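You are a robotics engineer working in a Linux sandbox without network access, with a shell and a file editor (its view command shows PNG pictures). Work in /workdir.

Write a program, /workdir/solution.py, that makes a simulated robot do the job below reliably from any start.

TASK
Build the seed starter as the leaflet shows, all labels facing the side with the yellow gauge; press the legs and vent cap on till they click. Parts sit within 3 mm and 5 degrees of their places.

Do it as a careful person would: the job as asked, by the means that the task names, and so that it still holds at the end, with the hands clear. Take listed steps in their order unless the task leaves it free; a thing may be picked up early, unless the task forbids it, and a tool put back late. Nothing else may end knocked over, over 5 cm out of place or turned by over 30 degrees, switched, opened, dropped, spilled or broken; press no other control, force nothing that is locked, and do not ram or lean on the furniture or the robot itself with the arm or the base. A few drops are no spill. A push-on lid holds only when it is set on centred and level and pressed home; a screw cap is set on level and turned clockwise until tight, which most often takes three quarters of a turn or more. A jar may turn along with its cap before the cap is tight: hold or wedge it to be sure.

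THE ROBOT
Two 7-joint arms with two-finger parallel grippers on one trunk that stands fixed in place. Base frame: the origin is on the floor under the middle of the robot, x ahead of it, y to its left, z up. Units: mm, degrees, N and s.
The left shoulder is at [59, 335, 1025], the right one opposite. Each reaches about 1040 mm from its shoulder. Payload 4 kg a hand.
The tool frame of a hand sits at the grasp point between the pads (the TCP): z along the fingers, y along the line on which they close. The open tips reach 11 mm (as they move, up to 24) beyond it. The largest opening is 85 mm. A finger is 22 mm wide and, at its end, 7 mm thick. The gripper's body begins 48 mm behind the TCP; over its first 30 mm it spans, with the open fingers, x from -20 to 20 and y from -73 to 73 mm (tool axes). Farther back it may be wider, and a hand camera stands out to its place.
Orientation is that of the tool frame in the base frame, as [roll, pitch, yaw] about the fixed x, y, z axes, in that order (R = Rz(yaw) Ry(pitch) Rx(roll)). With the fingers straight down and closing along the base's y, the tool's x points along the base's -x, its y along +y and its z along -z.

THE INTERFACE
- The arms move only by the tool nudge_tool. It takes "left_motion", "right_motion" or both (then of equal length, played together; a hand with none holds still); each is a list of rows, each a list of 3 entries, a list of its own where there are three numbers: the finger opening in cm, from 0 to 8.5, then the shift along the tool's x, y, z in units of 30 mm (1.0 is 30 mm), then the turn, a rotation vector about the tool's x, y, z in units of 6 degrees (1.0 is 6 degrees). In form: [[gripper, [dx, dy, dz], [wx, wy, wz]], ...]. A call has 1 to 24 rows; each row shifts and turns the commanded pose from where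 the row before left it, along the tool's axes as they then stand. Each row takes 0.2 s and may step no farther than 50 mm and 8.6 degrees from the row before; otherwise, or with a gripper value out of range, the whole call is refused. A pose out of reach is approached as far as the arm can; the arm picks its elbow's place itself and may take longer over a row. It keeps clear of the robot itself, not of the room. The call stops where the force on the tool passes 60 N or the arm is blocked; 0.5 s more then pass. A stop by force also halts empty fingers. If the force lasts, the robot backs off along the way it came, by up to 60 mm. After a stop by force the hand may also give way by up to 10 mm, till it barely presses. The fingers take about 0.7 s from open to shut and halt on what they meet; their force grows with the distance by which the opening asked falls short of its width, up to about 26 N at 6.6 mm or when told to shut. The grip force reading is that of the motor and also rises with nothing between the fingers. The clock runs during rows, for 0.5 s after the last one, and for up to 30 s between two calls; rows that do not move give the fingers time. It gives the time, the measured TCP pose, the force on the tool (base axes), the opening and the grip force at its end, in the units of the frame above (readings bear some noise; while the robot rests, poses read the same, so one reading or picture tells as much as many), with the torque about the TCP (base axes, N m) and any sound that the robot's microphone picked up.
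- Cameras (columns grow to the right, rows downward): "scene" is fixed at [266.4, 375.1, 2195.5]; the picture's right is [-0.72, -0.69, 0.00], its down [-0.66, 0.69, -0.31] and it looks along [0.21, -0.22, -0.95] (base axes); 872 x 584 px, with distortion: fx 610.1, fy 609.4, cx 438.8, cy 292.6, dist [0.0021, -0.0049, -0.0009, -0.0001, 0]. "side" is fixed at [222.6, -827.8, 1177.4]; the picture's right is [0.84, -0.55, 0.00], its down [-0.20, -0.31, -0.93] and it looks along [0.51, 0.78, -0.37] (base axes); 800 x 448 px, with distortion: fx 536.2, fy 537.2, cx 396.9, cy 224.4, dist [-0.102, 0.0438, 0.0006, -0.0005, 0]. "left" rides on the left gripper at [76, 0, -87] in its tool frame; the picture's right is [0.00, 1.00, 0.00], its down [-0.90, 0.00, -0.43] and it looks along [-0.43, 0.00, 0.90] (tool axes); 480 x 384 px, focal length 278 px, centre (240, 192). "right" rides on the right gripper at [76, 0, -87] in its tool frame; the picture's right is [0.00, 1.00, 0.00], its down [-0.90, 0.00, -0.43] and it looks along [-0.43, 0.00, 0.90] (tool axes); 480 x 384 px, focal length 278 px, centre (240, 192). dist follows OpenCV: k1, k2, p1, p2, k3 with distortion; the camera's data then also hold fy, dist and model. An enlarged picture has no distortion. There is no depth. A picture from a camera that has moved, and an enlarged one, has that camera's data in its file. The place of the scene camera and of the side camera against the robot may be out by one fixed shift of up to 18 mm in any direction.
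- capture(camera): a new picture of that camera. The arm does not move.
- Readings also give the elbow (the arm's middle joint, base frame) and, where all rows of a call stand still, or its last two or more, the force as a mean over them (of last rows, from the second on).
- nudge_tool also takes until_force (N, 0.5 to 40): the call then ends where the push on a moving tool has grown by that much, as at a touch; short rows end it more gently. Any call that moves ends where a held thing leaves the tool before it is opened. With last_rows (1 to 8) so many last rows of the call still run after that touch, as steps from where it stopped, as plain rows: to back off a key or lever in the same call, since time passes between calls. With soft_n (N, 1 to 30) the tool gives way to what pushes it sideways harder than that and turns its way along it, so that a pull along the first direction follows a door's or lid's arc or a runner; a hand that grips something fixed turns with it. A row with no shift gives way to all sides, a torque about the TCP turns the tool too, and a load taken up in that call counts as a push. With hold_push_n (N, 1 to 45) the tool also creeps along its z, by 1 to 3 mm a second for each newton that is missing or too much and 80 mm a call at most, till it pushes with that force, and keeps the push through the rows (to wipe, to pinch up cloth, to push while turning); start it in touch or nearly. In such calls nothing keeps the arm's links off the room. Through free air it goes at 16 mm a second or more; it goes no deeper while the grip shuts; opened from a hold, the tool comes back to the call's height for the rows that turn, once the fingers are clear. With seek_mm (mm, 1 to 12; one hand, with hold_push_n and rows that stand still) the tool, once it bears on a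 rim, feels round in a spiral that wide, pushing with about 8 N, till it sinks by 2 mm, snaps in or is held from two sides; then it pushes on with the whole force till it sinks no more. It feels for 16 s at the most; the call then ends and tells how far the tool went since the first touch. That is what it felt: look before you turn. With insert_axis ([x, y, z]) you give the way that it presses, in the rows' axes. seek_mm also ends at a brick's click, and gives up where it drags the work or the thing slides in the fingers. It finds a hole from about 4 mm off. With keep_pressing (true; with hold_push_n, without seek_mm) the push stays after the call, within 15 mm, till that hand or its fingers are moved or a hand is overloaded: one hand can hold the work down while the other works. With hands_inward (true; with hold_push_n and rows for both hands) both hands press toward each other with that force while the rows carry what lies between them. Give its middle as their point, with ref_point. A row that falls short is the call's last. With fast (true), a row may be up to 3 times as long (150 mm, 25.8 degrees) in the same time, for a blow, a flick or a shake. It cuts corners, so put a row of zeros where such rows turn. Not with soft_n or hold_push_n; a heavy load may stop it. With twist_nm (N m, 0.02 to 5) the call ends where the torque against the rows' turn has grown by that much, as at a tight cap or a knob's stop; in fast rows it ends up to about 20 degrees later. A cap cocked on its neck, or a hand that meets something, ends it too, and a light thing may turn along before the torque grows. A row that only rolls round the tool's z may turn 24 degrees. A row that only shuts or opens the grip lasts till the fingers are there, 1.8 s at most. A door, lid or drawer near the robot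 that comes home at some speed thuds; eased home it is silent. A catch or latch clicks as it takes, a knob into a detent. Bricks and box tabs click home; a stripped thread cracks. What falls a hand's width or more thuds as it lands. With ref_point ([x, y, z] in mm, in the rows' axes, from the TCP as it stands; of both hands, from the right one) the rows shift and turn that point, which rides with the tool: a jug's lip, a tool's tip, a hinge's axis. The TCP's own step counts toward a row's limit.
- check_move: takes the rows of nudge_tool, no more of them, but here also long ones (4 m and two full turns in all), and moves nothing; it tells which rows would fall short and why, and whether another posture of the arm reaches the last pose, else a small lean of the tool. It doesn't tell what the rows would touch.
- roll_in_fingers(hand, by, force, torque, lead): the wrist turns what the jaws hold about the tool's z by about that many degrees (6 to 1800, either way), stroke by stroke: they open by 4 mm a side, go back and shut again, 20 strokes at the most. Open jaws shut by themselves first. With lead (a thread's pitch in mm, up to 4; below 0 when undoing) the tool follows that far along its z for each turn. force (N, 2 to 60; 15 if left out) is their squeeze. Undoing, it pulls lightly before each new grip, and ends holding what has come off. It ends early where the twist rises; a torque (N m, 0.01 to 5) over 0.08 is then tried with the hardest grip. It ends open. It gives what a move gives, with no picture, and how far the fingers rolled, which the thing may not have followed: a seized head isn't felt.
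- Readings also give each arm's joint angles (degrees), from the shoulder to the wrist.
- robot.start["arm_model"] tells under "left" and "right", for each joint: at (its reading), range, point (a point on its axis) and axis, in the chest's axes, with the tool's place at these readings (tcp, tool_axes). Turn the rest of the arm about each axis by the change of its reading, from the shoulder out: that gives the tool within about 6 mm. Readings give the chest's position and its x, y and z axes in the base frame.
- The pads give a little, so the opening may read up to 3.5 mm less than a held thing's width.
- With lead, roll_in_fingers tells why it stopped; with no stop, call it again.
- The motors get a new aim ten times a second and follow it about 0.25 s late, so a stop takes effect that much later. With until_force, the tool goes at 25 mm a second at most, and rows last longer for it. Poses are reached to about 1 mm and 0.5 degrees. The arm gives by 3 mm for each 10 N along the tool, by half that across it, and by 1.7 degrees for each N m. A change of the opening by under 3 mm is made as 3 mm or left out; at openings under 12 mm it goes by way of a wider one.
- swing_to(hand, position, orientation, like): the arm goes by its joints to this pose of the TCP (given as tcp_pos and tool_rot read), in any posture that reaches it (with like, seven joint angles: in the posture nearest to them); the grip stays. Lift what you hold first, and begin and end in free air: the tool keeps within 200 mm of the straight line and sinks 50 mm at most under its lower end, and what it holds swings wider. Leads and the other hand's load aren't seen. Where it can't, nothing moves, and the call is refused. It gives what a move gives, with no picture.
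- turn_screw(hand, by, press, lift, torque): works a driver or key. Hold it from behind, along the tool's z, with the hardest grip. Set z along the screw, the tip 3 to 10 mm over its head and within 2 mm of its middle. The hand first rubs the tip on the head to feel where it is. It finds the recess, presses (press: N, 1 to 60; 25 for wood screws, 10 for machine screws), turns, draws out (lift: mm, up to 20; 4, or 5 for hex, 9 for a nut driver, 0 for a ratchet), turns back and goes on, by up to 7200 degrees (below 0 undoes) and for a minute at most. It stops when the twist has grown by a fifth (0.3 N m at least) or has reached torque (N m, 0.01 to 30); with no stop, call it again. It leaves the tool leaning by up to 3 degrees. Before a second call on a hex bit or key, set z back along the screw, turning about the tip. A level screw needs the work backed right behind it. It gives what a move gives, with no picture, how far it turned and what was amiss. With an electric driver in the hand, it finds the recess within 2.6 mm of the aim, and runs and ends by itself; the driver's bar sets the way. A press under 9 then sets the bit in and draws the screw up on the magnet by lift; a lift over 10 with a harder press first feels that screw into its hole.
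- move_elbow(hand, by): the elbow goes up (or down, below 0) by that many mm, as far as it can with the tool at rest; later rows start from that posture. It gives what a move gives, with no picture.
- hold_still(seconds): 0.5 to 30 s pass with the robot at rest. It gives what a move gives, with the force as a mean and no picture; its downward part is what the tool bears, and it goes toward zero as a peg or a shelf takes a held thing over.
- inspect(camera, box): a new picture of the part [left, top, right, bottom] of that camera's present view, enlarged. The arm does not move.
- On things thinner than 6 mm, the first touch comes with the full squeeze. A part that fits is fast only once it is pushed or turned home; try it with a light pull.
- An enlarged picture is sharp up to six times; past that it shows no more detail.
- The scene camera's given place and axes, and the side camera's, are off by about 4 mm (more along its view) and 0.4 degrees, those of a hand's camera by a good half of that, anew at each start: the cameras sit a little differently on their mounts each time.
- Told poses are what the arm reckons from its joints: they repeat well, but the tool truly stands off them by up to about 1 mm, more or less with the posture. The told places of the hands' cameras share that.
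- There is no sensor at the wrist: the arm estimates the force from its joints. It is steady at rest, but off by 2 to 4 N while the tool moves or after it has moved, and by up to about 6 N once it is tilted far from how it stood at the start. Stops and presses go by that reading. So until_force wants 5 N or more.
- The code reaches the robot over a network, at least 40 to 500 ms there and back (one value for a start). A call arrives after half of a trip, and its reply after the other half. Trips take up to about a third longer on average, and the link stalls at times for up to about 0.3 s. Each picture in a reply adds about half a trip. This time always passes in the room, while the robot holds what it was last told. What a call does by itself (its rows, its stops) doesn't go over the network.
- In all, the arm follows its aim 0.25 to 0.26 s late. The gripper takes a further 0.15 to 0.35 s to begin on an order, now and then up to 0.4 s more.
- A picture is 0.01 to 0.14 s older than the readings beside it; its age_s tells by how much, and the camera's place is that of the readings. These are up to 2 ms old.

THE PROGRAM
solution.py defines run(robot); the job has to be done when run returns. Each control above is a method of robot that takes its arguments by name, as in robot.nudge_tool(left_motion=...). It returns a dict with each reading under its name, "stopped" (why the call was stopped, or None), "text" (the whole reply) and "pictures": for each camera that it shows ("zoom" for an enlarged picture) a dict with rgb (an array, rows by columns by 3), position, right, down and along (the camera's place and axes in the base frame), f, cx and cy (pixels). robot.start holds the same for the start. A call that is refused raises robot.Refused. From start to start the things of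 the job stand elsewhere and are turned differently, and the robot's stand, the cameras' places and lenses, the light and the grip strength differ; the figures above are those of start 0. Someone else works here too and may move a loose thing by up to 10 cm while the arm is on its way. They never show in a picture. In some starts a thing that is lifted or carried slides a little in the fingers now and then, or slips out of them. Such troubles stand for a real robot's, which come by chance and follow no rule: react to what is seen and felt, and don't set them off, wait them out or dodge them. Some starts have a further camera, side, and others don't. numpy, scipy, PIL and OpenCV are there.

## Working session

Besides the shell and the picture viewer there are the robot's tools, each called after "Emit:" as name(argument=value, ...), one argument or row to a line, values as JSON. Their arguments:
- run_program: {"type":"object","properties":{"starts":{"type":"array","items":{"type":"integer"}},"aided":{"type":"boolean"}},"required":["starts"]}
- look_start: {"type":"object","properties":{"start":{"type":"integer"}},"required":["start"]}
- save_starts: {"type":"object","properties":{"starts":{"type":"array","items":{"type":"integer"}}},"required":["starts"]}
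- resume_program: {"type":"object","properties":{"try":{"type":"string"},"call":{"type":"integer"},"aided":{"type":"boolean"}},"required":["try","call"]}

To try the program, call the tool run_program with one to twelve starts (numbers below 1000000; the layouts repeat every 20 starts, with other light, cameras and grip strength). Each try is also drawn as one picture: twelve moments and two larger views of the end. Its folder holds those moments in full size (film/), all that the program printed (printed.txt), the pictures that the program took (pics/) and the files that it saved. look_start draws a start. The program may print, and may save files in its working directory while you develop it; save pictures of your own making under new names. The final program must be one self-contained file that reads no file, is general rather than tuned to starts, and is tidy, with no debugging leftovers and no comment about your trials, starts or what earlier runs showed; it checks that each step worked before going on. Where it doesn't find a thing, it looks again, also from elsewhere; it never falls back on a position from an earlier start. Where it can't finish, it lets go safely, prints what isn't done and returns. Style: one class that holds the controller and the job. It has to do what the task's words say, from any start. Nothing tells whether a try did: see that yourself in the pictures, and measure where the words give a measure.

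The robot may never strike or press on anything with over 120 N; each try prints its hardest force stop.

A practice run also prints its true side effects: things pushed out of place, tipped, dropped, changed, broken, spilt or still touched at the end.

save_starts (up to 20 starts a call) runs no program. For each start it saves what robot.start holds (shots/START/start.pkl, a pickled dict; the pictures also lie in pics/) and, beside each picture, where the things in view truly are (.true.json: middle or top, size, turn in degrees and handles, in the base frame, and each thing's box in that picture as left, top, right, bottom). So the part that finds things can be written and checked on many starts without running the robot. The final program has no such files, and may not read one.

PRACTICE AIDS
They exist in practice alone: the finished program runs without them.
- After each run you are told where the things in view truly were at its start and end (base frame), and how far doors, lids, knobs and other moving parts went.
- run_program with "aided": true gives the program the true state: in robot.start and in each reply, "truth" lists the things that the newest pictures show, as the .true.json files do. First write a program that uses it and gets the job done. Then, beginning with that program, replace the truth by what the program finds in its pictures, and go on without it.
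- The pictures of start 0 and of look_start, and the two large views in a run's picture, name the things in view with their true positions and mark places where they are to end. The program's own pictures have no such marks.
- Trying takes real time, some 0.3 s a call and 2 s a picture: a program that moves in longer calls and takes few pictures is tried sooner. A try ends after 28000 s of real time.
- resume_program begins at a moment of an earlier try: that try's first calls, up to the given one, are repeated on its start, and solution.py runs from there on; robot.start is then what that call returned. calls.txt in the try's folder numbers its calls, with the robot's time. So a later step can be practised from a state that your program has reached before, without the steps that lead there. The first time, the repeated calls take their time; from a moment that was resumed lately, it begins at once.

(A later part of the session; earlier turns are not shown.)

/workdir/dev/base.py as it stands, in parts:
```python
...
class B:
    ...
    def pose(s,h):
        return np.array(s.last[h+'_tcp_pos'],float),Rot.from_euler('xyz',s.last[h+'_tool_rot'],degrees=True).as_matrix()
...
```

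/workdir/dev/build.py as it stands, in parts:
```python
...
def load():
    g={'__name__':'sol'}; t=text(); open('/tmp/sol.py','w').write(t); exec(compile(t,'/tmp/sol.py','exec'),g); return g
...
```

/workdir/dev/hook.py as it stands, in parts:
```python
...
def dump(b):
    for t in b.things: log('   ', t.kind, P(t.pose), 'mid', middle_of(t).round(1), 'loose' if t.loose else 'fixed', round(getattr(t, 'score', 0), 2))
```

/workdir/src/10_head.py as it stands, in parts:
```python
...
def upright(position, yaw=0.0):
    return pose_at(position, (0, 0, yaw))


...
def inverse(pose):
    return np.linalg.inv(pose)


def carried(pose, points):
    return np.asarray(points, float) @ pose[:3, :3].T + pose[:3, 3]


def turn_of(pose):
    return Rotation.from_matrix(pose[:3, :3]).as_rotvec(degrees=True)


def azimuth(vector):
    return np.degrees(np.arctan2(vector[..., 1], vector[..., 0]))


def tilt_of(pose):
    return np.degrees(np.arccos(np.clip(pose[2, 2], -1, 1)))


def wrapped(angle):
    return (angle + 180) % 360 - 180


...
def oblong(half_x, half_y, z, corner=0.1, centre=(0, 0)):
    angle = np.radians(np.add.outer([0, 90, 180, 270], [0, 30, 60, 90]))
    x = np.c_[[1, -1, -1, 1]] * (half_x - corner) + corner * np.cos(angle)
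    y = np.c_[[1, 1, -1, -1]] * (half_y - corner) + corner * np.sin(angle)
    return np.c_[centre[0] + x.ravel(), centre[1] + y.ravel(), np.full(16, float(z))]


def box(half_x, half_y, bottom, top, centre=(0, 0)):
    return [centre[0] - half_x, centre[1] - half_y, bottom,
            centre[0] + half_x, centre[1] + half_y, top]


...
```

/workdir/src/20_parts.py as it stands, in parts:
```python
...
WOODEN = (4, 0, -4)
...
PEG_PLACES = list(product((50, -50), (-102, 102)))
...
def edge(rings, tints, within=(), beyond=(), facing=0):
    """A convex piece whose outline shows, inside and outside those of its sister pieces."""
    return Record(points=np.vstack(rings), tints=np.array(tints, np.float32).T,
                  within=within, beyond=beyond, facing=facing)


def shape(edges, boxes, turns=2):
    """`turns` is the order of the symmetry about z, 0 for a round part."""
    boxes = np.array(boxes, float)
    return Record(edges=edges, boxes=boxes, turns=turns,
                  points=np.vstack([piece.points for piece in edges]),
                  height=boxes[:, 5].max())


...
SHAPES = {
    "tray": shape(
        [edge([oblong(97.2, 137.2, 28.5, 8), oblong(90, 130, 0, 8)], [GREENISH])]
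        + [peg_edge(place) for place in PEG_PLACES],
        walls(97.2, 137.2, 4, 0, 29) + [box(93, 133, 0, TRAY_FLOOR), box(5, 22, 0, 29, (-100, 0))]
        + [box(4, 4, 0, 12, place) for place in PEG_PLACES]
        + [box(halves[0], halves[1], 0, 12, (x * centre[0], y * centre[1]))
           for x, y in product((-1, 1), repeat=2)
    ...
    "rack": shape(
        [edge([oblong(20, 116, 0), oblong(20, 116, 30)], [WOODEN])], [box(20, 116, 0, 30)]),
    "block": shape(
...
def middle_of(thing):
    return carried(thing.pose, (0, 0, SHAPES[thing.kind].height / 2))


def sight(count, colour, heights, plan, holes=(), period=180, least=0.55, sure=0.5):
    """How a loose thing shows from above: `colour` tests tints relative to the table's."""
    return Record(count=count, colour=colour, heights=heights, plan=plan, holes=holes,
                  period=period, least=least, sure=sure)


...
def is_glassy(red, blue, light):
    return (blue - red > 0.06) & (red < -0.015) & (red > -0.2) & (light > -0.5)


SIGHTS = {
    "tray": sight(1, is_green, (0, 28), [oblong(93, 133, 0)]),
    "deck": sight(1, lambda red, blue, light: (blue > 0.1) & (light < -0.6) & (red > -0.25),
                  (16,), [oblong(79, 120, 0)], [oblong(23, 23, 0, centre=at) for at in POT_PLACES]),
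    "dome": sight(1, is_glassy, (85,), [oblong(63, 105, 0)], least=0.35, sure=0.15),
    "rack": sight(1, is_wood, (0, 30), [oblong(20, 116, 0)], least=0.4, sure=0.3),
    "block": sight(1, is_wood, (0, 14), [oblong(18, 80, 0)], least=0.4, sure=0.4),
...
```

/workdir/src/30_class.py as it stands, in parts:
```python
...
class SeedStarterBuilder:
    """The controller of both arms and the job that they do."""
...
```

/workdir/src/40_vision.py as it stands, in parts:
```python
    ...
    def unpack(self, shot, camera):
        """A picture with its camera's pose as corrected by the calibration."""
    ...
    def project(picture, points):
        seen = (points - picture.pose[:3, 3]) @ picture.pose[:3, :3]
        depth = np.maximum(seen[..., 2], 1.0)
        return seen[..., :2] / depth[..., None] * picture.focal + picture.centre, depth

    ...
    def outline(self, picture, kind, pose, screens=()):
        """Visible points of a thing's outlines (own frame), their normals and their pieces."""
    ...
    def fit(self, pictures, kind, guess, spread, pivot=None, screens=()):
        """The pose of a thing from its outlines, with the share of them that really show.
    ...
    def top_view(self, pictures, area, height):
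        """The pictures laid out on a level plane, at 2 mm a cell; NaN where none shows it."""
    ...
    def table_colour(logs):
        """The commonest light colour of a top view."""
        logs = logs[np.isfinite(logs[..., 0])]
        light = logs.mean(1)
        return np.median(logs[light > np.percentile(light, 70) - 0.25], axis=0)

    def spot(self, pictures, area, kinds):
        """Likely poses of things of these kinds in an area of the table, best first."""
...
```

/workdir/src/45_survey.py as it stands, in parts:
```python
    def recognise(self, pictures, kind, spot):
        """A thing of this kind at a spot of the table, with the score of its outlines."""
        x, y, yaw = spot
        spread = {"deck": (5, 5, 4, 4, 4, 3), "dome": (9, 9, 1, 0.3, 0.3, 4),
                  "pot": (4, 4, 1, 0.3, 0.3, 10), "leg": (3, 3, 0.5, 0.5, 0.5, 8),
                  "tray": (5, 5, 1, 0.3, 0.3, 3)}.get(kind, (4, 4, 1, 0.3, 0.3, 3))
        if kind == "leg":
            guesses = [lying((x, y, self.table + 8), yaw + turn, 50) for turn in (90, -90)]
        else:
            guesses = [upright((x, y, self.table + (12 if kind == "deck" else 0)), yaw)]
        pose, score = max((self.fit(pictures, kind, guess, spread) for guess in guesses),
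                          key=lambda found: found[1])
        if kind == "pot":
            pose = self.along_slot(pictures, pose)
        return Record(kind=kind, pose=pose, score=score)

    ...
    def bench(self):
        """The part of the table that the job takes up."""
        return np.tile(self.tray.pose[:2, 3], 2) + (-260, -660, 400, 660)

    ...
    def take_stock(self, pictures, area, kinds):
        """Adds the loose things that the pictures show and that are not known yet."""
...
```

```bash
cd /workdir && python - <<'E'
import json
for s in (0,6):
    t=json.load(open(f'shots/{s}/pics/000_scene.true.json'))
    print(type(t))
    for x in (t if isinstance(t,list) else t.get('things',t)): print(s,x)
E
cat dev/mont.py; cat runs/011_start0/calls.txt | head -60
```

```text
<class 'dict'>
0 {'name': 'pot deck', 'centre': [852.0, -336.0, 758.0], 'size': [241.0, 159.0, 13.0], 'yaw': -76.0, 'tilt': 3, 'foot_top_z': [746.0, 771.0], 'box': [411, 85, 506, 182]}
0 {'name': 'sown pot', 'centre': [555.0, 393.0, 770.0], 'size': [50.0, 50.0, 61.0], 'yaw': -118.0, 'tilt': 0, 'foot_top_z': [740.0, 801.0], 'box': [323, 388, 350, 416]}
0 {'name': 'sown pot', 'centre': [624.0, 282.0, 770.0], 'size': [50.0, 50.0, 61.0], 'yaw': -137.0, 'tilt': 0, 'foot_top_z': [740.0, 801.0], 'box': [339, 336, 362, 361]}
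0 {'name': 'sown pot', 'centre': [557.0, 174.0, 770.0], 'size': [50.0, 50.0, 61.0], 'yaw': 71.0, 'tilt': 0, 'foot_top_z': [740.0, 801.0]}
0 {'name': 'sown pot', 'centre': [609.0, 546.0, 770.0], 'size': [50.0, 50.0, 61.0], 'yaw': 13.0, 'tilt': 0, 'foot_top_z': [740.0, 801.0], 'box': [254, 420, 286, 450]}
0 {'name': 'sown pot', 'centre': [882.0, 163.0, 770.0], 'size': [50.0, 50.0, 61.0], 'yaw': -60.0, 'tilt': 0, 'foot_top_z': [740.0, 801.0], 'box': [300, 231, 326, 259]}
0 {'name': 'sown pot', 'centre': [553.0, 16.0, 770.0], 'size': [50.0, 50.0, 61.0], 'yaw': -151.0, 'tilt': 0, 'foot_top_z': [740.0, 801.0], 'box': [440, 277, 463, 303]}
0 {'name': 'red pot label', 'centre': [635.0, -314.0, 786.0], 'size': [18.0, 2.0, 80.0], 'yaw': -94.0, 'tilt': 2, 'foot_top_z': [746.0, 826.0], 'box': [511, 172, 519, 189]}
0 {'name': 'yellow pot label', 'centre': [644.0, -200.0, 786.0], 'size': [18.0, 2.0, 80.0], 'yaw': -94.0, 'tilt': 2, 'foot_top_z': [746.0, 826.0], 'box': [479, 199, 487, 216]}
0 {'name': 'blue pot label', 'centre': [638.0, -276.0, 786.0], 'size': [18.0, 2.0, 80.0], 'yaw': -94.0, 'tilt': 2, 'foot_top_z': [746.0, 826.0], 'box': [500, 182, 509, 198]}
0 {'name': 'red pot label', 'centre': [641.0, -238.0, 786.0], 'size': [18.0, 2.0, 80.0], 'yaw': -94.0, 'tilt': 2, 'foot_top_z': [746.0, 826.0], 'box': [490, 191, 497, 207]}
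0 {'name': 'yellow pot label', 'centre': [632.0, -352.0, 786.0], 'size': [18.0, 2.0, 80.0], 'yaw': -94.0, 'tilt': 2, 'foot_top_z': [746.0, 826.0], 'box': [522, 163, 530, 180]}
0 {'name': 'blue pot label', 'centre': [630.0, -390.0, 786.0], 'size': [18.0, 2.0, 80.0], 'yaw': -94.0, 'tilt': 2, 'foot_top_z': [746.0, 826.0], 'box': [532, 155, 540, 172]}
0 {'name': 'humidity dome', 'centre': [911.0, 409.0, 794.0], 'size': [232.0, 150.0, 109.0], 'yaw': 16.0, 'tilt': 0, 'foot_top_z': [740.0, 849.0], 'box': [175, 261, 291, 357]}
0 {'name': 'deck leg', 'centre': [694.0, -224.0, 748.0], 'size': [16.0, 16.0, 50.0], 'yaw': 94.0, 'tilt': 90, 'foot_top_z': [740.0, 756.0], 'box': [467, 189, 482, 204]}
0 {'name': 'deck leg', 'centre': [557.0, -69.0, 748.0], 'size': [16.0, 16.0, 50.0], 'yaw': 34.0, 'tilt': 90, 'foot_top_z': [740.0, 756.0], 'box': [462, 267, 483, 276]}
<class 'dict'>
6 {'name': 'pot deck', 'centre': [692.0, -242.0, 760.0], 'size': [241.0, 159.0, 13.0], 'yaw': -90.0, 'tilt': 0, 'foot_top_z': [754.0, 767.0], 'box': [241, 171, 350, 283]}
6 {'name': 'sown pot', 'centre': [482.0, 594.0, 770.0], 'size': [50.0, 50.0, 61.0], 'yaw': 158.0, 'tilt': 0, 'foot_top_z': [740.0, 801.0], 'box': [572, 458, 607, 488]}
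6 {'name': 'sown pot', 'centre': [449.0, 463.0, 770.0], 'size': [50.0, 50.0, 61.0], 'yaw': 79.0, 'tilt': 0, 'foot_top_z': [740.0, 801.0], 'box': [546, 394, 579, 424]}
6 {'name': 'sown pot', 'centre': [437.0, 282.0, 770.0], 'size': [50.0, 50.0, 61.0], 'yaw': -25.0, 'tilt': 0, 'foot_top_z': [740.0, 801.0], 'box': [500, 323, 527, 351]}
6 {'name': 'sown pot', 'centre': [523.0, 316.0, 770.0], 'size': [50.0, 50.0, 61.0], 'yaw': -46.0, 'tilt': 0, 'foot_top_z': [740.0, 801.0], 'box': [479, 358, 505, 386]}
6 {'name': 'sown pot', 'centre': [558.0, 470.0, 770.0], 'size': [50.0, 50.0, 61.0], 'yaw': 107.0, 'tilt': 0, 'foot_top_z': [740.0, 801.0], 'box': [507, 426, 540, 460]}
6 {'name': 'sown pot', 'centre': [451.0, 184.0, 770.0], 'size': [50.0, 50.0, 61.0], 'yaw': 145.0, 'tilt': 0, 'foot_top_z': [740.0, 801.0], 'box': [470, 293, 494, 319]}
6 {'name': 'red pot label', 'centre': [546.0, -217.0, 786.0], 'size': [18.0, 2.0, 80.0], 'yaw': -90.0, 'tilt': 2, 'foot_top_z': [746.0, 826.0], 'box': [345, 186, 354, 204]}
6 {'name': 'yellow pot label', 'centre': [546.0, -103.0, 786.0], 'size': [18.0, 2.0, 80.0], 'yaw': -90.0, 'tilt': 2, 'foot_top_z': [746.0, 826.0], 'box': [371, 223, 380, 239]}
6 {'name': 'blue pot label', 'centre': [546.0, -179.0, 786.0], 'size': [18.0, 2.0, 80.0], 'yaw': -90.0, 'tilt': 2, 'foot_top_z': [746.0, 826.0], 'box': [354, 198, 363, 216]}
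6 {'name': 'red pot label', 'centre': [546.0, -141.0, 786.0], 'size': [18.0, 2.0, 80.0], 'yaw': -90.0, 'tilt': 2, 'foot_top_z': [746.0, 826.0], 'box': [363, 210, 371, 227]}
6 {'name': 'yellow pot label', 'centre': [546.0, -255.0, 786.0], 'size': [18.0, 2.0, 80.0], 'yaw': -90.0, 'tilt': 2, 'foot_top_z': [746.0, 826.0], 'box': [336, 175, 346, 192]}
6 {'name': 'blue pot label', 'centre': [547.0, -293.0, 786.0], 'size': [18.0, 2.0, 80.0], 'yaw': -90.0, 'tilt': 2, 'foot_top_z': [746.0, 826.0], 'box': [328, 163, 337, 182]}
6 {'name': 'humidity dome', 'centre': [762.0, 440.0, 794.0], 'size': [232.0, 150.0, 109.0], 'yaw': -59.0, 'tilt': 0, 'foot_top_z': [740.0, 849.0], 'box': [369, 433, 497, 550]}
6 {'name': 'deck leg', 'centre': [684.0, -442.0, 748.0], 'size': [16.0, 16.0, 50.0], 'yaw': 122.0, 'tilt': 90, 'foot_top_z': [740.0, 756.0], 'box': [248, 160, 268, 172]}
6 {'name': 'deck leg', 'centre': [427.0, -152.0, 748.0], 'size': [16.0, 16.0, 50.0], 'yaw': -98.0, 'tilt': 90, 'foot_top_z': [740.0, 756.0], 'box': [401, 190, 414, 208]}
import sys,cv2,numpy as np
# mont.py out cols scale files...
out,cols,sc=sys.argv[1],int(sys.argv[2]),float(sys.argv[3])
ims=[]
for f in sys.argv[4:]:
    im=cv2.imread(f); im=cv2.resize(im,None,fx=sc,fy=sc,interpolation=cv2.INTER_AREA if sc<1 else cv2.INTER_CUBIC)
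    cv2.putText(im,f.split('/')[-1][:-4],(3,14),cv2.FONT_HERSHEY_SIMPLEX,0.45,(0,255,255),1); ims.append(im)
H=max(i.shape[0] for i in ims); W=max(i.shape[1] for i in ims)
R=(len(ims)+cols-1)//cols
o=np.zeros((R*H,cols*W,3),np.uint8)
for j,im in enumerate(ims): o[(j//cols)*H:(j//cols)*H+im.shape[0],(j%cols)*W:(j%cols)*W+im.shape[1]]=im
cv2.imwrite(out,o)
1 1.2 s nudge_tool
2 8.7 s swing_to
3 10.0 s nudge_tool
4 17.4 s swing_to
5 17.8 s capture
6 25.0 s nudge_tool
7 28.1 s nudge_tool
8 28.6 s capture
9 32.8 s nudge_tool
10 33.2 s capture
11 35.2 s nudge_tool
12 35.7 s capture
13 40.7 s nudge_tool
14 41.1 s capture
15 46.1 s nudge_tool
16 46.6 s capture
17 48.6 s nudge_tool
18 49.0 s capture
19 50.9 s nudge_tool
20 57.8 s swing_to
21 63.7 s nudge_tool
22 67.1 s nudge_tool
23 67.5 s capture
24 71.5 s nudge_tool
25 72.0 s capture
26 74.7 s nudge_tool
27 75.1 s capture
28 80.3 s nudge_tool
29 80.8 s capture
30 85.4 s nudge_tool
31 86.5 s nudge_tool
32 87.0 s capture
33 88.9 s nudge_tool
34 89.4 s capture
35 91.2 s nudge_tool
36 104.3 s swing_to
37 104.7 s inspect
38 105.5 s capture
39 106.2 s inspect
40 106.8 s inspect
41 107.5 s inspect
42 108.2 s inspect
43 108.9 s inspect
44 109.6 s inspect
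45 119.8 s nudge_tool
46 121.2 s nudge_tool
47 122.3 s nudge_tool
48 122.7 s inspect
49 125.4 s nudge_tool
50 125.9 s inspect
51 128.0 s nudge_tool
52 128.5 s inspect
```

```bash
cd /workdir && python dev/mont.py pics/m.png 3 1 runs/011_start0/f002.jpg runs/011_start0/f008.jpg runs/011_start0/f012.jpg runs/011_start0/f020.jpg runs/011_start0/f025.jpg runs/011_start0/f042.jpg
```

```text
(no output)
```

View /workdir/pics/m.png

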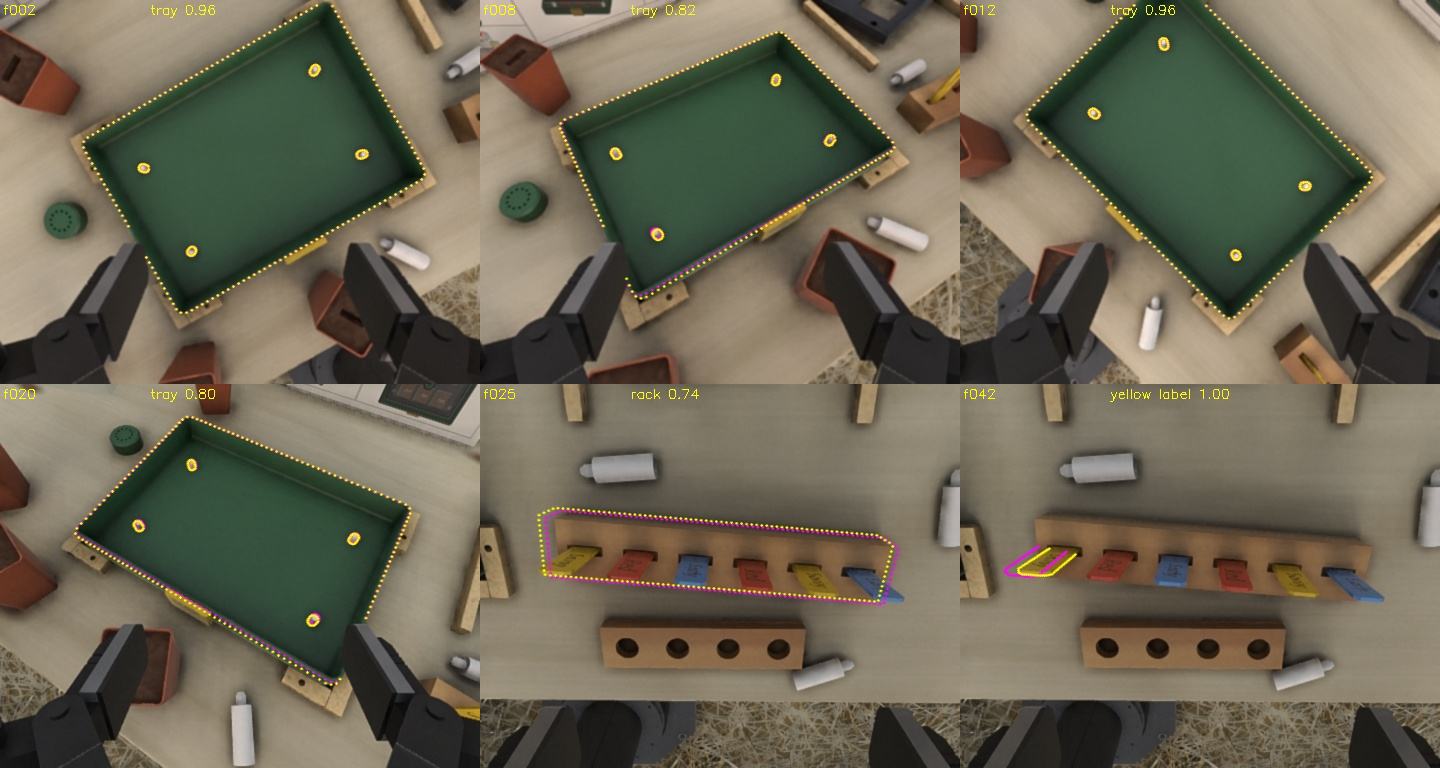

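```bash
cd /workdir && cat dev/t_scene.py; python - <<'E'
import pickle,json
s=pickle.load(open('shots/0/start.pkl','rb'))
print(s['arm_model']['left'])
E
```

```text
import sys,time,json,pickle; sys.path.insert(0,'dev'); import build; globals().update({k:v for k,v in build.load().items() if k!='__name__'})
np.set_printoptions(suppress=True,precision=1,linewidth=200)
ims=[]
for s in map(int,sys.argv[1:]):
    t0=time.time()
    b=SeedStarterBuilder(Record(start=pickle.load(open(f'shots/{s}/start.pkl','rb'))))
    L=lambda n,c: b.unpack(pickle.load(open(f'data/s{s}/{n}.pkl','rb')),c)
    sp=b.spot([L('scene','scene')],(300,-450,1000,450),['tray'])['tray'][0]
    hp=[L('tray_left','left'),L('tray_right','right')]
    sh=b.spot(hp[:1],(sp[0]-200,sp[1]-250,sp[0]+200,sp[1]+250),['tray'])['tray']
    tr=b.recognise(hp,'tray',sh[0])
    sc=[L(n,'scene') for n in('sceneL','sceneR')]
    seen=b.recognise(sc,'tray',sp); seen,ss=b.fit(sc,'tray',seen.pose,(8,8,12,.4,.4,1))
    if abs(wrapped(turn_of(seen)[2]-turn_of(tr.pose)[2]))>90: seen=seen@upright((0,0,0),180)
    b.camera_error['scene']=tr.pose@inverse(seen)
    sc=[L(n,'scene') for n in('scene','sceneL','sceneR')]; c=tr.pose[:3,3]
    area=(c[0]-260,c[1]-660,c[0]+360,c[1]+660)
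    kinds=[k for k in SIGHTS if k!='tray']; spots=b.spot(sc,area,kinds)
    print(s,'tray',c,round(tr.score,2),round(ss,2),'shift',seen[:3,3]-c,'t %.1f'%(time.time()-t0))
    truth=json.load(open(f'shots/{s}/pics/000_scene.true.json'))['things']
    top=np.nan_to_num(np.exp(b.top_view(sc,area,745))-8).clip(0,255).astype(np.uint8); top=np.ascontiguousarray(top[:,:,::-1])
    for k in kinds:
        out=[]
        for spt in spots[k]:
            th=b.recognise(sc[1:],k,spt); mid=carried(th.pose,(0,0,SHAPES[k].height/2)); e=''
            yaw=azimuth(th.pose[:3,2 if k=='leg' else 1])
            for t in truth:
                if t['name'].split()[-1]==k and np.hypot(*(mid-t['centre'])[:2])<30:
                    dy=wrapped(yaw-t['yaw']); dy=dy if k=='leg' else (dy+90)%180-90
                    e='(%.0f,%.0f°)'%(np.linalg.norm(mid-t['centre']),dy)
            out.append('%.2f%s'%(th.score,e))
            P=carried(th.pose,SHAPES[k].points); cv2.polylines(top,[cv2.convexHull(((P[:,:2]-area[:2])/2).astype(np.int32))],True,(0,255,255) if th.score>.5 else (0,0,255),1)
        print('   ',k,' '.join(out),end=';')
    print(' t %.1f'%(time.time()-t0))
    ims.append(np.ascontiguousarray(top.transpose(1,0,2)[::-1,::-1])[:310,:660]); cv2.putText(ims[-1],str(s),(5,25),0,.9,(0,255,255),2)
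while len(ims)%3: ims.append(ims[0]*0)
cv2.imwrite('pics/a.png',np.vstack([np.hstack(ims[i:i+3]) for i in range(0,len(ims),3)]))
{'at': [-7.34, 34.63, -46.81, 81.27, 25.37, 74.95, 139.12], 'range': [[-175.0, 175.0], [-126.0, 126.0], [-175.0, 175.0], [2.0, 145.0], [-175.0, 175.0], [-117.0, 117.0], [-175.0, 175.0]], 'point': [[60.0, 330.0, -128.4], [59.3, 335.3, 0.0], [177.1, 356.9, 173.1], [292.4, 367.4, 348.9], [441.2, 230.7, 297.4], [518.4, 163.5, 269.9], [518.3, 163.3, 102.5]], 'axis': [[0.0, 0.0, -1.0], [-0.1277, 0.9918, 0.0], [0.5636, 0.0726, 0.8229], [0.5076, 0.7554, -0.4143], [0.7296, -0.6327, -0.2595], [0.655, 0.7556, -0.0005], [-0.0002, -0.0005, -1.0]], 'slides': [False, False, False, False, False, False, False], 'tcp': [518.3, 163.2, -39.6], 'tool_axes': [[-1.0, 0.0007, 0.0002], [0.0007, 1.0, -0.0005], [-0.0002, -0.0005, -1.0]]}
```

```bash
cd /workdir && python dev/mont.py pics/m.png 2 1.6 runs/011_start6/f025.jpg runs/011_start6/f042.jpg
```

```text
(no output)
```

View /workdir/pics/m.png

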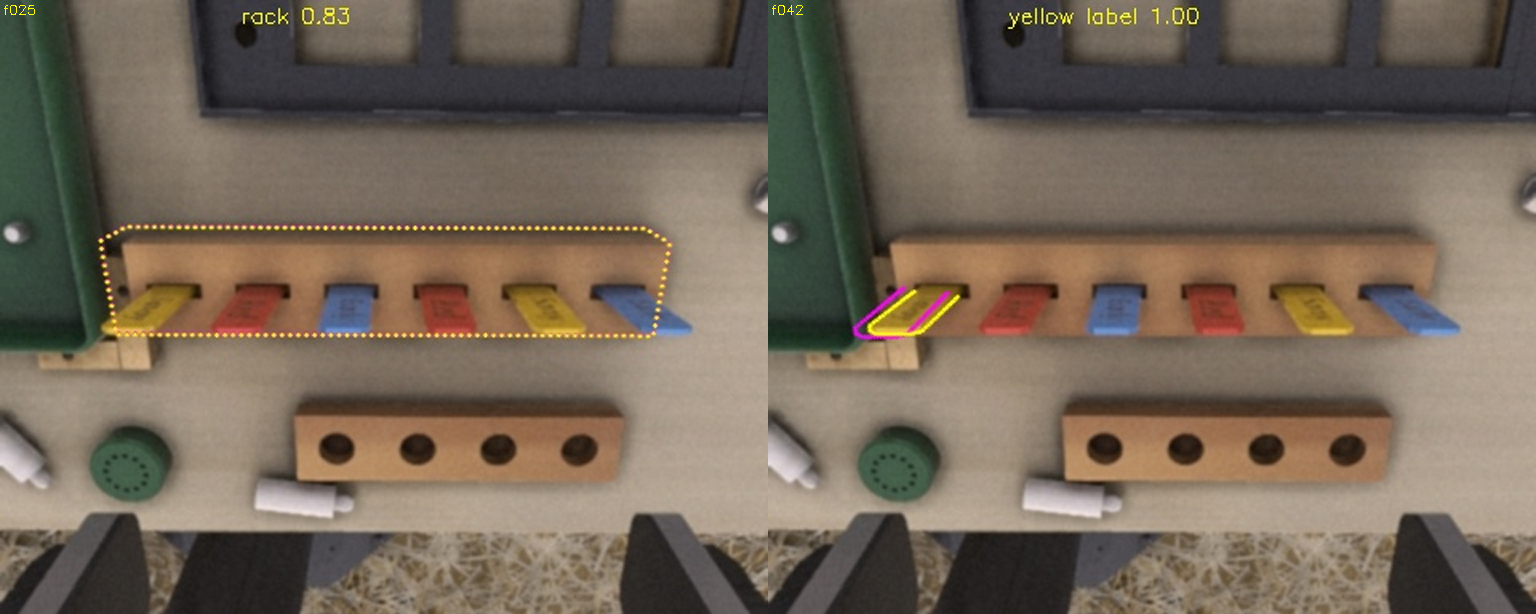

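```bash
cd /workdir && cat > dev/env.py <<'E'
import sys,time,json,pickle,glob,os; sys.path.insert(0,'/workdir/dev'); import build
G=build.load(); globals().update({k:v for k,v in G.items() if k!='__name__'})
np.set_printoptions(suppress=True,precision=2,linewidth=200)
def builder(s=0): return SeedStarterBuilder(Record(start=pickle.load(open(f'/workdir/shots/{s%20}/start.pkl','rb'))))
def loadfit(f):
    d=pickle.load(open(f,'rb')); p=Record(**d['pic']); p.rgb=p.rgb.astype(np.float32); d['pic']=p; return Record(**d)
def P(T): return '[%.1f %.1f %.1f | yaw %.1f tilt %.1f]' % (*T[:3, 3], azimuth(T[:3, 2]) if 45 < tilt_of(T) < 135 else azimuth(T[:3, 0]), tilt_of(T))
def back(pic,uv,z):
    r=pic.pose[:3,:3]@np.r_[(np.array(uv,float)-pic.centre)/pic.focal,1]; o=pic.pose[:3,3]; return o+r*(z-o[2])/r[2]
def overlay(b,pic,kind,poses,screens=(),sc=1):
    im=np.ascontiguousarray(pic.rgb[:,:,::-1].clip(0,255).astype(np.uint8)); im=cv2.resize(im,None,fx=sc,fy=sc,interpolation=cv2.INTER_CUBIC)
    for T,c in zip(poses,((0,255,255),(255,0,255),(0,255,0))):
        for u in b.project(pic,carried(T,b.outline(pic,kind,T,screens)[0]))[0]:
            u=(u+.5)*sc-.5; cv2.circle(im,(int(u[0]*16),int(u[1]*16)),12,c,-1,cv2.LINE_AA,4)
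    return im
E
python - <<'E'
import sys; sys.path.insert(0,'dev')
from env import *
b=builder(6)
for run in ('011_start6','011_start0'):
  d=loadfit(f'runs/{run}/f025.pkl')
  res=[]
  for hx in (16,17,18,19,20):
    for hy in (108,110,111,112,114):
      for h in (20,24,28,32):
        SHAPES['rack']=shape([edge([oblong(hx,hy,0),oblong(hx,hy,h)],[WOODEN])],[box(hx,hy,0,h)])
        g=d.pose.copy(); g[2,3]=740 if run[-1]=='6' else 736.5; g[1,3]+=-4 if run[-1]=='6' else 0
        p,s=b.fit([d.pic],'rack',g,(3,3,.2,.1,.1,1))
        res.append((round(s,3),hx,hy,h,P(p)))
  for r in sorted(res)[::-1][:8]: print(r)
d=loadfit('runs/011_start6/f025.pkl')
for z in (764,770):
  print(z,[back(d.pic,np.array(u)/1.6,z) for u in ((123,243),(668,243),(655,335),(349,291))])
print(back(d.pic,np.array((349,234))/1.6,740))
E
```

```text
(0.844, 20, 112, 20, '[541.7 -201.5 740.0 | yaw 0.8 tilt 0.3]')
(0.831, 18, 111, 32, '[543.8 -197.8 740.0 | yaw 0.7 tilt 0.3]')
(0.825, 18, 114, 32, '[543.7 -195.1 740.0 | yaw 0.7 tilt 0.3]')
(0.825, 18, 108, 32, '[543.8 -200.8 740.0 | yaw 0.7 tilt 0.3]')
(0.819, 20, 114, 20, '[541.6 -199.7 740.0 | yaw 0.7 tilt 0.3]')
(0.819, 19, 112, 28, '[543.2 -198.4 740.0 | yaw 0.7 tilt 0.3]')
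(0.819, 19, 110, 28, '[543.2 -200.4 740.0 | yaw 0.7 tilt 0.3]')
(0.819, 18, 112, 32, '[543.7 -197.0 740.0 | yaw 0.7 tilt 0.3]')
(0.875, 18, 111, 32, '[633.6 -297.2 736.5 | yaw 175.6 tilt 0.0]')
(0.863, 19, 112, 28, '[633.1 -296.8 736.5 | yaw 175.5 tilt 0.0]')
(0.856, 20, 112, 20, '[631.7 -293.5 736.5 | yaw 175.6 tilt 0.0]')
(0.856, 20, 111, 20, '[631.8 -292.5 736.5 | yaw 175.6 tilt 0.0]')
(0.856, 20, 110, 20, '[631.9 -291.6 736.5 | yaw 175.6 tilt 0.0]')
(0.85, 20, 114, 20, '[631.6 -295.5 736.5 | yaw 175.6 tilt 0.0]')
(0.85, 19, 110, 28, '[633.2 -294.7 736.5 | yaw 175.5 tilt 0.0]')
(0.85, 18, 110, 32, '[633.7 -296.3 736.5 | yaw 175.6 tilt 0.0]')
764 [array([562.02, -83.98, 764.  ]), array([ 564.79, -311.27,  764.  ]), array([ 524.27, -313.2 ,  764.  ]), array([ 542.62, -177.97,  764.  ])]
770 [array([563.36, -86.26, 770.  ]), array([ 566.07, -308.83,  770.  ]), array([ 526.39, -310.71,  770.  ]), array([ 544.36, -178.3 ,  770.  ])]
[ 561.93 -176.98  740.  ]
```

```bash
cd /workdir && python - <<'E'
import re
p='src/20_parts.py'; t=open(p).read()
t=t.replace('''[edge([oblong(20, 116, 0), oblong(20, 116, 30)], [WOODEN])], [box(20, 116, 0, 30)]),''','''[edge([oblong(18, 111, 0), oblong(18, 111, 32)], [WOODEN])], [box(18, 111, 0, 32)]),''')
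t=t.replace('''"rack": sight(1, is_wood, (0, 30), [oblong(20, 116, 0)], least=0.4, sure=0.3),''','''"rack": sight(1, is_wood, (0, 32), [oblong(18, 111, 0)], least=0.4, sure=0.3),''')
t=t.replace('''        + [box(4, 4, 0, 12, place) for place in PEG_PLACES]
''','')
open(p,'w').write(t)
p='src/45_survey.py'; t=open(p).read()
t=t.replace('"deck": (5, 5, 4, 4, 4, 3)','"deck": (5, 5, 2, 4, 4, 3)').replace('''self.table + (12 if kind == "deck" else 0)''','''self.table + (13 if kind == "deck" else 0)''')
open(p,'w').write(t)
E
cat > dev/t_stock.py <<'E'
import sys; sys.path.insert(0,'dev')
from env import *
for s in map(int,sys.argv[1:]):
    b=builder(s)
    L=lambda n,c: b.unpack(pickle.load(open(f'data/s{s}/{n}.pkl','rb')),c)
    sp=b.spot([L('scene','scene')],(300,-450,1000,450),['tray'])['tray'][0]
    hp=[L('tray_left','left'),L('tray_right','right')]
    sh=b.spot(hp[:1],(sp[0]-200,sp[1]-250,sp[0]+200,sp[1]+250),['tray'])['tray']
    tr=b.recognise(hp,'tray',sh[0]); tr.pose=upright((*tr.pose[:2,3],740),wrapped(2*turn_of(tr.pose)[2])/2); tr.loose=False
    sc=[L(n,'scene') for n in('sceneL','sceneR')]
    seen=b.recognise(sc,'tray',sp); seen,ss=b.fit(sc,'tray',seen.pose,(8,8,12,.4,.4,1))
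    if abs(wrapped(turn_of(seen)[2]-turn_of(tr.pose)[2]))>90: seen=seen@upright((0,0,0),180)
    b.camera_error['scene']=tr.pose@inverse(seen)
    sc=[L(n,'scene') for n in('scene','sceneL','sceneR')]
    b.tray=tr; b.things=[tr]
    b.take_stock(sc,b.bench(),[k for k in SIGHTS if k!='tray'])
    truth=json.load(open(f'shots/{s}/pics/000_scene.true.json'))['things']
    out=[]
    for k in SIGHTS:
        o=[]
        for th in b.things:
            if th.kind!=k or k=='tray': continue
            mid=middle_of(th); e=''; yaw=azimuth(th.pose[:3,2 if k=='leg' else 1])
            for t in truth:
                if t['name'].split()[-1]==k and np.hypot(*(mid-t['centre'])[:2])<30:
                    dy=wrapped(yaw-t['yaw']); dy=dy if k=='leg' else (dy+90)%180-90
                    e='(%.0f,%.0f°)'%(np.linalg.norm(mid-t['centre']),dy)
            o.append('%.2f%s'%(th.score,e))
        if k!='tray': out.append(k+('!!' if len(o)!=SIGHTS[k].count else '')+' '+' '.join(o))
    print(s,tr.pose[:2,3].round(),'; '.join(out),flush=True)
    for t in truth:
        if 'label' in t['name']:
            b.things.append(Record(kind=t['name'].replace(' pot',''),pose=upright(np.array(t['centre'])-(0,0,40),wrapped(2*(t['yaw']+90))/2),loose=True,barred=[]))
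    pickle.dump(b.things,open(f'data/s{s}/things.pkl','wb'))
E
(python dev/t_stock.py 0 1 2 3 4 5 6 7 8 9 > /tmp/a.txt 2>&1 & python dev/t_stock.py 10 11 12 13 14 15 16 17 18 19 > /tmp/b.txt 2>&1; wait; cat /tmp/a.txt /tmp/b.txt)
```

```text
0 [715.  17.] deck 0.73(7,-1°); dome 0.37(8,-1°); rack 0.70; block 0.99; pot 0.87(7,-0°) 0.84(14,-1°) 0.82(9,-1°) 0.76(12,-1°) 0.74(7,-1°) 0.73(5,-1°); cap 1.00; leg 0.99(2,-1°) 0.92 0.89(3,-1°) 0.88
1 [615. -32.] deck 0.86(6,-1°); dome 0.55(4,0°); rack 0.72; block 0.91; pot 0.82(2,-0°) 0.82(4,-0°) 0.82(3,0°) 0.79(2,-0°) 0.74(3,-0°) 0.72(2,-1°); cap 1.00; leg 1.00 0.98 0.96(2,0°) 0.95(2,-0°)
2 [517. 121.] deck 0.68(6,0°); dome 0.57(6,0°); rack 0.88; block 0.67; pot 0.89(1,-1°) 0.83(3,1°) 0.82(6,-0°) 0.81(1,1°) 0.80(3,2°) 0.79(2,-0°); cap 1.00; leg 0.93(2,90°) 0.84 0.83(5,-1°) 0.83
3 [665.  69.] deck 0.78(3,-1°); dome 0.87(2,-1°); rack 0.65; block 0.92; pot 0.93(1,-0°) 0.91(0,-0°) 0.90(1,-0°) 0.88(1,0°) 0.87(1,0°) 0.81(1,-1°); cap 1.00; leg 1.00(2,-0°) 0.93(5,-0°) 0.90 0.80
4 [615. 120.] deck 0.79(5,-1°); dome 0.67(3,0°); rack 0.80; block 0.98; pot 0.92(3,-1°) 0.87(4,-1°) 0.86(5,0°) 0.84(6,-1°) 0.79(3,0°) 0.71(5,-0°); cap 1.00; leg 0.87 0.84 0.84(3,-1°) 0.70(3,-0°)
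5 [566. -32.] deck 0.64(3,0°); dome 0.64(6,-0°); rack 0.74; block 1.00; pot 0.85(8,-1°) 0.82(9,0°) 0.78(7,-0°) 0.73(8,-0°) 0.70(8,-0°) 0.67(8,1°); cap 1.00; leg 1.00(6,0°) 0.85 0.84 0.80(3,-0°)
6 [616.  69.] deck 0.78(8,0°); dome 0.39(12,-0°); rack 0.84; block 0.81; pot 0.83(6,0°) 0.82(5,0°) 0.82(6,-0°) 0.80(7,1°) 0.75(6,1°) 0.67(6,0°); cap 1.00; leg 0.90(4,0°) 0.88(8,0°) 0.85 0.81
7 [612.  69.] deck 0.71(6,-0°); dome 0.67(8,-0°); rack 0.86; block 1.00; pot 0.89(5,-0°) 0.88(7,-0°) 0.83(6,0°) 0.80(6,0°) 0.79(7,-1°) 0.77(8,0°); cap 1.00; leg 0.99(4,-0°) 0.94(4,0°) 0.90 0.87
8 [567.  71.] deck 0.81(6,-0°); dome 0.69(6,-0°); rack 0.76; block 0.97; pot 0.82(5,0°) 0.81(3,1°) 0.81(1,0°) 0.77(7,-1°) 0.76(7,-0°) 0.72(4,-0°); cap 1.00; leg 0.98 0.96(5,0°) 0.95 0.85(4,-0°)
9 [514.  17.] deck 0.83(7,0°); dome 0.68(6,0°); rack 0.92; block 0.69; pot 0.93(4,0°) 0.91(4,0°) 0.88(4,-1°) 0.87(4,-0°) 0.79(4,-0°) 0.77(4,1°); cap 1.00; leg 0.98(2,-0°) 0.96(4,-0°) 0.88 0.86
10 [564.  18.] deck 0.74(5,0°); dome 0.39(6,-0°); rack 0.80; block 0.99; pot 0.83(11,0°) 0.80(7,-1°) 0.79(6,-1°) 0.79(9,-0°) 0.75(10,-0°) 0.63(6,-0°); cap 0.82; leg 0.99(1,-1°) 0.95 0.94 0.86(4,-0°)
11 [617.  70.] deck 0.87(7,-0°); dome 0.41(4,1°); rack 0.95; block 0.96; pot 0.91(7,1°) 0.91(3,0°) 0.91(3,0°) 0.89(9,2°) 0.88(4,1°) 0.83(7,-1°); cap 1.00; leg 1.00(5,-0°) 1.00(6,0°) 0.99 0.92
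12 [715. 118.] deck 0.84(9,-0°); dome 0.70(6,0°); rack 0.56; block 0.96; pot 0.84(4,0°) 0.80(4,0°) 0.78(4,0°) 0.77(4,-0°) 0.69(4,-0°) 0.61(4,0°); cap 0.92; leg 1.00 0.90(3,1°) 0.90 0.87(2,1°)
13 [711.  67.] deck 0.71(7,-0°); dome 0.72(6,-1°); rack 0.67; block 0.50; pot 0.94(6,-0°) 0.86(6,-0°) 0.84(5,1°) 0.75(5,0°) 0.75(6,-0°) 0.69(6,1°); cap 1.00; leg 1.00(4,-1°) 0.92 0.86 0.79(3,0°)
14 [665. -79.] deck 0.77(2,-1°); dome 0.73(4,-1°); rack 0.73; block 0.62; pot 0.92(5,0°) 0.86(4,-0°) 0.85(3,1°) 0.84(3,-1°) 0.83(4,-0°) 0.81(5,0°); cap 0.99; leg 1.00(2,0°) 0.98 0.93 0.93(3,1°)
15 [715.  72.] deck 0.80(8,-1°); dome 0.24(28,-1°); rack 0.66; block 0.64; pot 0.88(5,0°) 0.81(4,-1°) 0.74(5,-1°) 0.70(3,-0°) 0.56(3,-0°) 0.56(3,-1°); cap 1.00; leg 1.00 1.00(4,-0°) 0.96 0.86(5,-1°)
16 [718.  69.] deck 0.82(3,-1°); dome 0.21; rack 0.68; block 0.51; pot 0.87(4,-0°) 0.85(11,-0°) 0.84(10,0°) 0.83(4,-2°) 0.78(8,-1°) 0.73(6,0°); cap 1.00; leg 1.00 1.00(5,-1°) 1.00 0.93(4,-0°)
17 [516.  22.] deck 0.83(4,-1°); dome 0.49(2,-0°); rack 0.56; block 0.97; pot 0.89(1,-1°) 0.86(4,-0°) 0.83(3,-0°) 0.78(5,-1°) 0.69(4,-0°) 0.68(6,-0°); cap 1.00; leg 1.00(2,0°) 0.94 0.87(2,-0°) 0.87
18 [565.  71.] deck 0.82(3,-0°); dome 0.73(3,-1°); rack 0.60; block 0.50; pot 0.98(4,-0°) 0.93(3,0°) 0.92(5,-0°) 0.91(1,-0°) 0.90(2,-0°) 0.83(4,0°); cap 1.00; leg 1.00 0.94(3,-1°) 0.94 0.92(3,-90°)
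19 [716.  68.] deck 0.83(6,0°); dome 0.59(6,-1°); rack 0.72; block 0.94; pot 0.90(6,-1°) 0.89(5,-1°) 0.86(6,-0°) 0.83(5,1°) 0.73(4,0°) 0.55(4,-0°); cap 1.00; leg 1.00(2,-1°) 0.99 0.94(2,0°) 0.93
```

```bash
cd /workdir && python - <<'E'
import sys; sys.path.insert(0,'dev')
from env import *
ims=[]
for s in (2,18,15,16):
    th=pickle.load(open(f'data/s{s}/things.pkl','rb'))
    for t in json.load(open(f'shots/{s}/pics/000_scene.true.json'))['things']:
        if t['name'].split()[-1]==('leg' if s in (2,18) else 'dome'): print(s,t)
    for t in th:
        if t.kind==('leg' if s in (2,18) else 'dome'): print(s,middle_of(t),P(t.pose))
E
python dev/mont.py pics/m.png 2 0.85 data/s2/sceneR.png data/s18/sceneR.png data/s15/sceneL.png data/s16/sceneL.png
```

```text
2 {'name': 'deck leg', 'centre': [321.0, -183.0, 748.0], 'size': [16.0, 16.0, 50.0], 'yaw': 65.0, 'tilt': 90, 'foot_top_z': [740.0, 756.0], 'box': [380, 182, 389, 200]}
2 {'name': 'deck leg', 'centre': [308.0, 81.0, 748.0], 'size': [16.0, 16.0, 50.0], 'yaw': -107.0, 'tilt': 90, 'foot_top_z': [738.0, 758.0], 'box': [447, 257, 462, 265]}
2 [309.45  82.05 747.96] [285.5 89.3 748.0 | yaw -16.8 tilt 90.0]
2 [ 466.04 -366.64  747.97] [491.0 -364.6 748.0 | yaw -175.3 tilt 90.0]
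2 [ 323.11 -178.73  747.99] [312.1 -201.2 748.0 | yaw 64.0 tilt 89.9]
2 [348.21  10.3  748.01] [342.4 34.6 748.0 | yaw -76.6 tilt 90.0]
18 {'name': 'deck leg', 'centre': [442.0, -249.0, 748.0], 'size': [16.0, 16.0, 50.0], 'yaw': 5.0, 'tilt': 90, 'foot_top_z': [738.0, 758.0], 'box': [495, 171, 505, 190]}
18 {'name': 'deck leg', 'centre': [373.0, -277.0, 748.0], 'size': [16.0, 16.0, 50.0], 'yaw': 76.0, 'tilt': 90, 'foot_top_z': [740.0, 756.0], 'box': [522, 170, 535, 187]}
18 [ 474.44 -136.35  747.98] [495.3 -150.1 748.0 | yaw 146.6 tilt 90.0]
18 [ 370.07 -277.06  747.96] [363.7 -301.2 747.9 | yaw 75.3 tilt 90.0]
18 [721.61 -15.99 747.97] [745.2 -24.3 748.0 | yaw 160.6 tilt 90.0]
18 [ 439.21 -249.28  747.97] [437.2 -224.4 748.0 | yaw -85.3 tilt 90.0]
15 {'name': 'humidity dome', 'centre': [862.0, 374.0, 794.0], 'size': [232.0, 150.0, 109.0], 'yaw': -83.0, 'tilt': 0, 'foot_top_z': [740.0, 849.0], 'box': [186, 165, 333, 280]}
15 [864.28 346.13 794.36] [864.4 346.0 739.9 | yaw 5.6 tilt 0.2]
16 {'name': 'humidity dome', 'centre': [803.0, 419.0, 794.0], 'size': [232.0, 150.0, 109.0], 'yaw': -90.0, 'tilt': 0, 'foot_top_z': [740.0, 849.0], 'box': [303, 86, 407, 203]}
16 [804.04 494.71 794.63] [804.0 494.7 740.1 | yaw 0.5 tilt 0.1]
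```

View /workdir/pics/m.png

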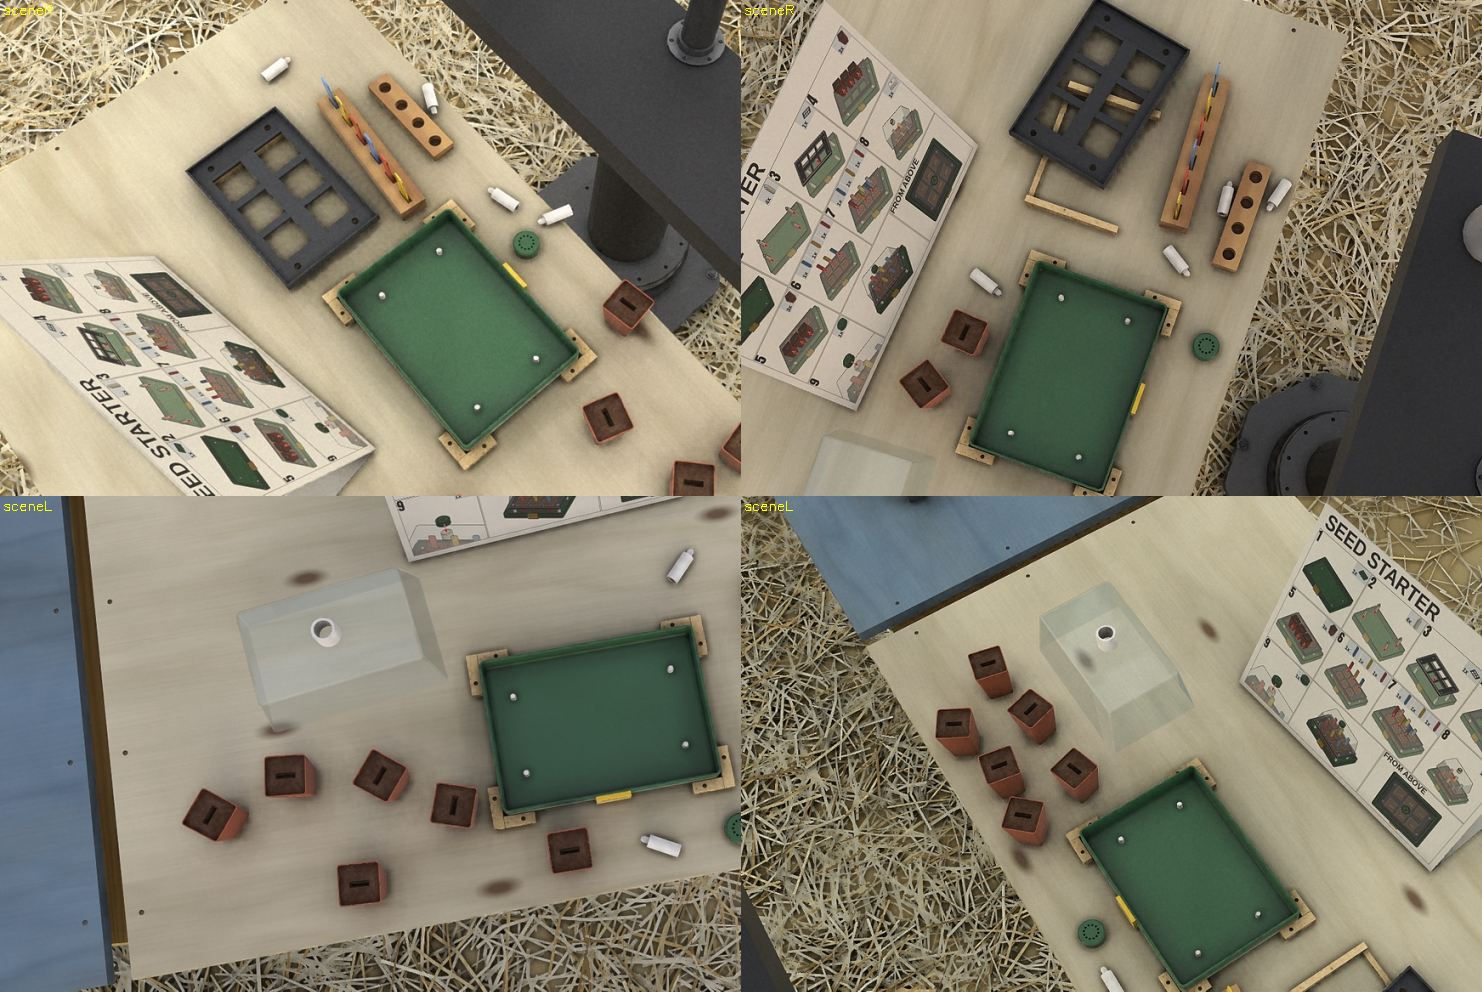

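```bash
cd /workdir && cat > dev/t_dome.py <<'E'
import sys; sys.path.insert(0,'dev')
from env import *
ims=[]
for s in range(20):
    b=builder(s); th=pickle.load(open(f'data/s{s}/things.pkl','rb')); b.tray=th[0]
    L=lambda n,c: b.unpack(pickle.load(open(f'data/s{s}/{n}.pkl','rb')),c)
    sc=[L(n,'scene') for n in('scene','sceneL','sceneR')]
    area=b.bench(); v0=b.top_view(sc,area,740); v=b.top_view(sc,area,825)-b.table_colour(v0)
    r,g,bl=np.moveaxis(np.nan_to_num(v),-1,0); red=r-g; blue=bl-(r+g)/2; light=(r+g+bl)/3
    t=[t for t in json.load(open(f'shots/{s}/pics/000_scene.true.json'))['things'] if 'dome' in t['name']]
    c=((np.array(t[0]['centre'][:2])-area[:2])/2).astype(int) if t else ((middle_of([x for x in th if x.kind=='dome'][0])[:2]-area[:2])/2).astype(int)
    w=np.s_[c[1]-22:c[1]+22,c[0]-22:c[0]+22]
    print(s,'red %.3f blue %.3f light %.2f'%(np.median(red[w]),np.median(blue[w]),np.median(light[w])))
    if s in (0,6,10,15,16,17):
        m=is_glassy(red,blue,light)
        im=np.dstack([m*255,np.clip(128-red*1000,0,255),np.clip(128+blue*600,0,255)]).astype(np.uint8)
        im=np.vstack([im[330:,:,k] for k in range(3)]); ims.append(im[:,:300])
cv2.imwrite('pics/m.png',cv2.resize(np.hstack(ims),None,fx=.8,fy=.8))
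E
python dev/t_dome.py
```

```text
0 red -0.043 blue 0.082 light 0.04
1 red -0.039 blue 0.060 light 0.03
2 red -0.050 blue 0.078 light 0.10
3 red -0.045 blue 0.078 light 0.03
4 red -0.041 blue 0.065 light 0.02
5 red -0.042 blue 0.075 light 0.04
6 red -0.045 blue 0.075 light 0.09
7 red -0.046 blue 0.080 light 0.11
8 red -0.044 blue 0.077 light 0.11
9 red -0.043 blue 0.073 light 0.06
10 red -0.045 blue 0.076 light 0.10
11 red -0.047 blue 0.080 light 0.06
12 red -0.044 blue 0.080 light 0.07
13 red -0.047 blue 0.077 light 0.09
14 red -0.043 blue 0.075 light 0.09
15 red -0.044 blue 0.074 light 0.05
16 red -0.040 blue 0.067 light 0.05
17 red -0.042 blue 0.069 light 0.04
18 red -0.038 blue 0.070 light 0.07
19 red -0.044 blue 0.074 light 0.08
```

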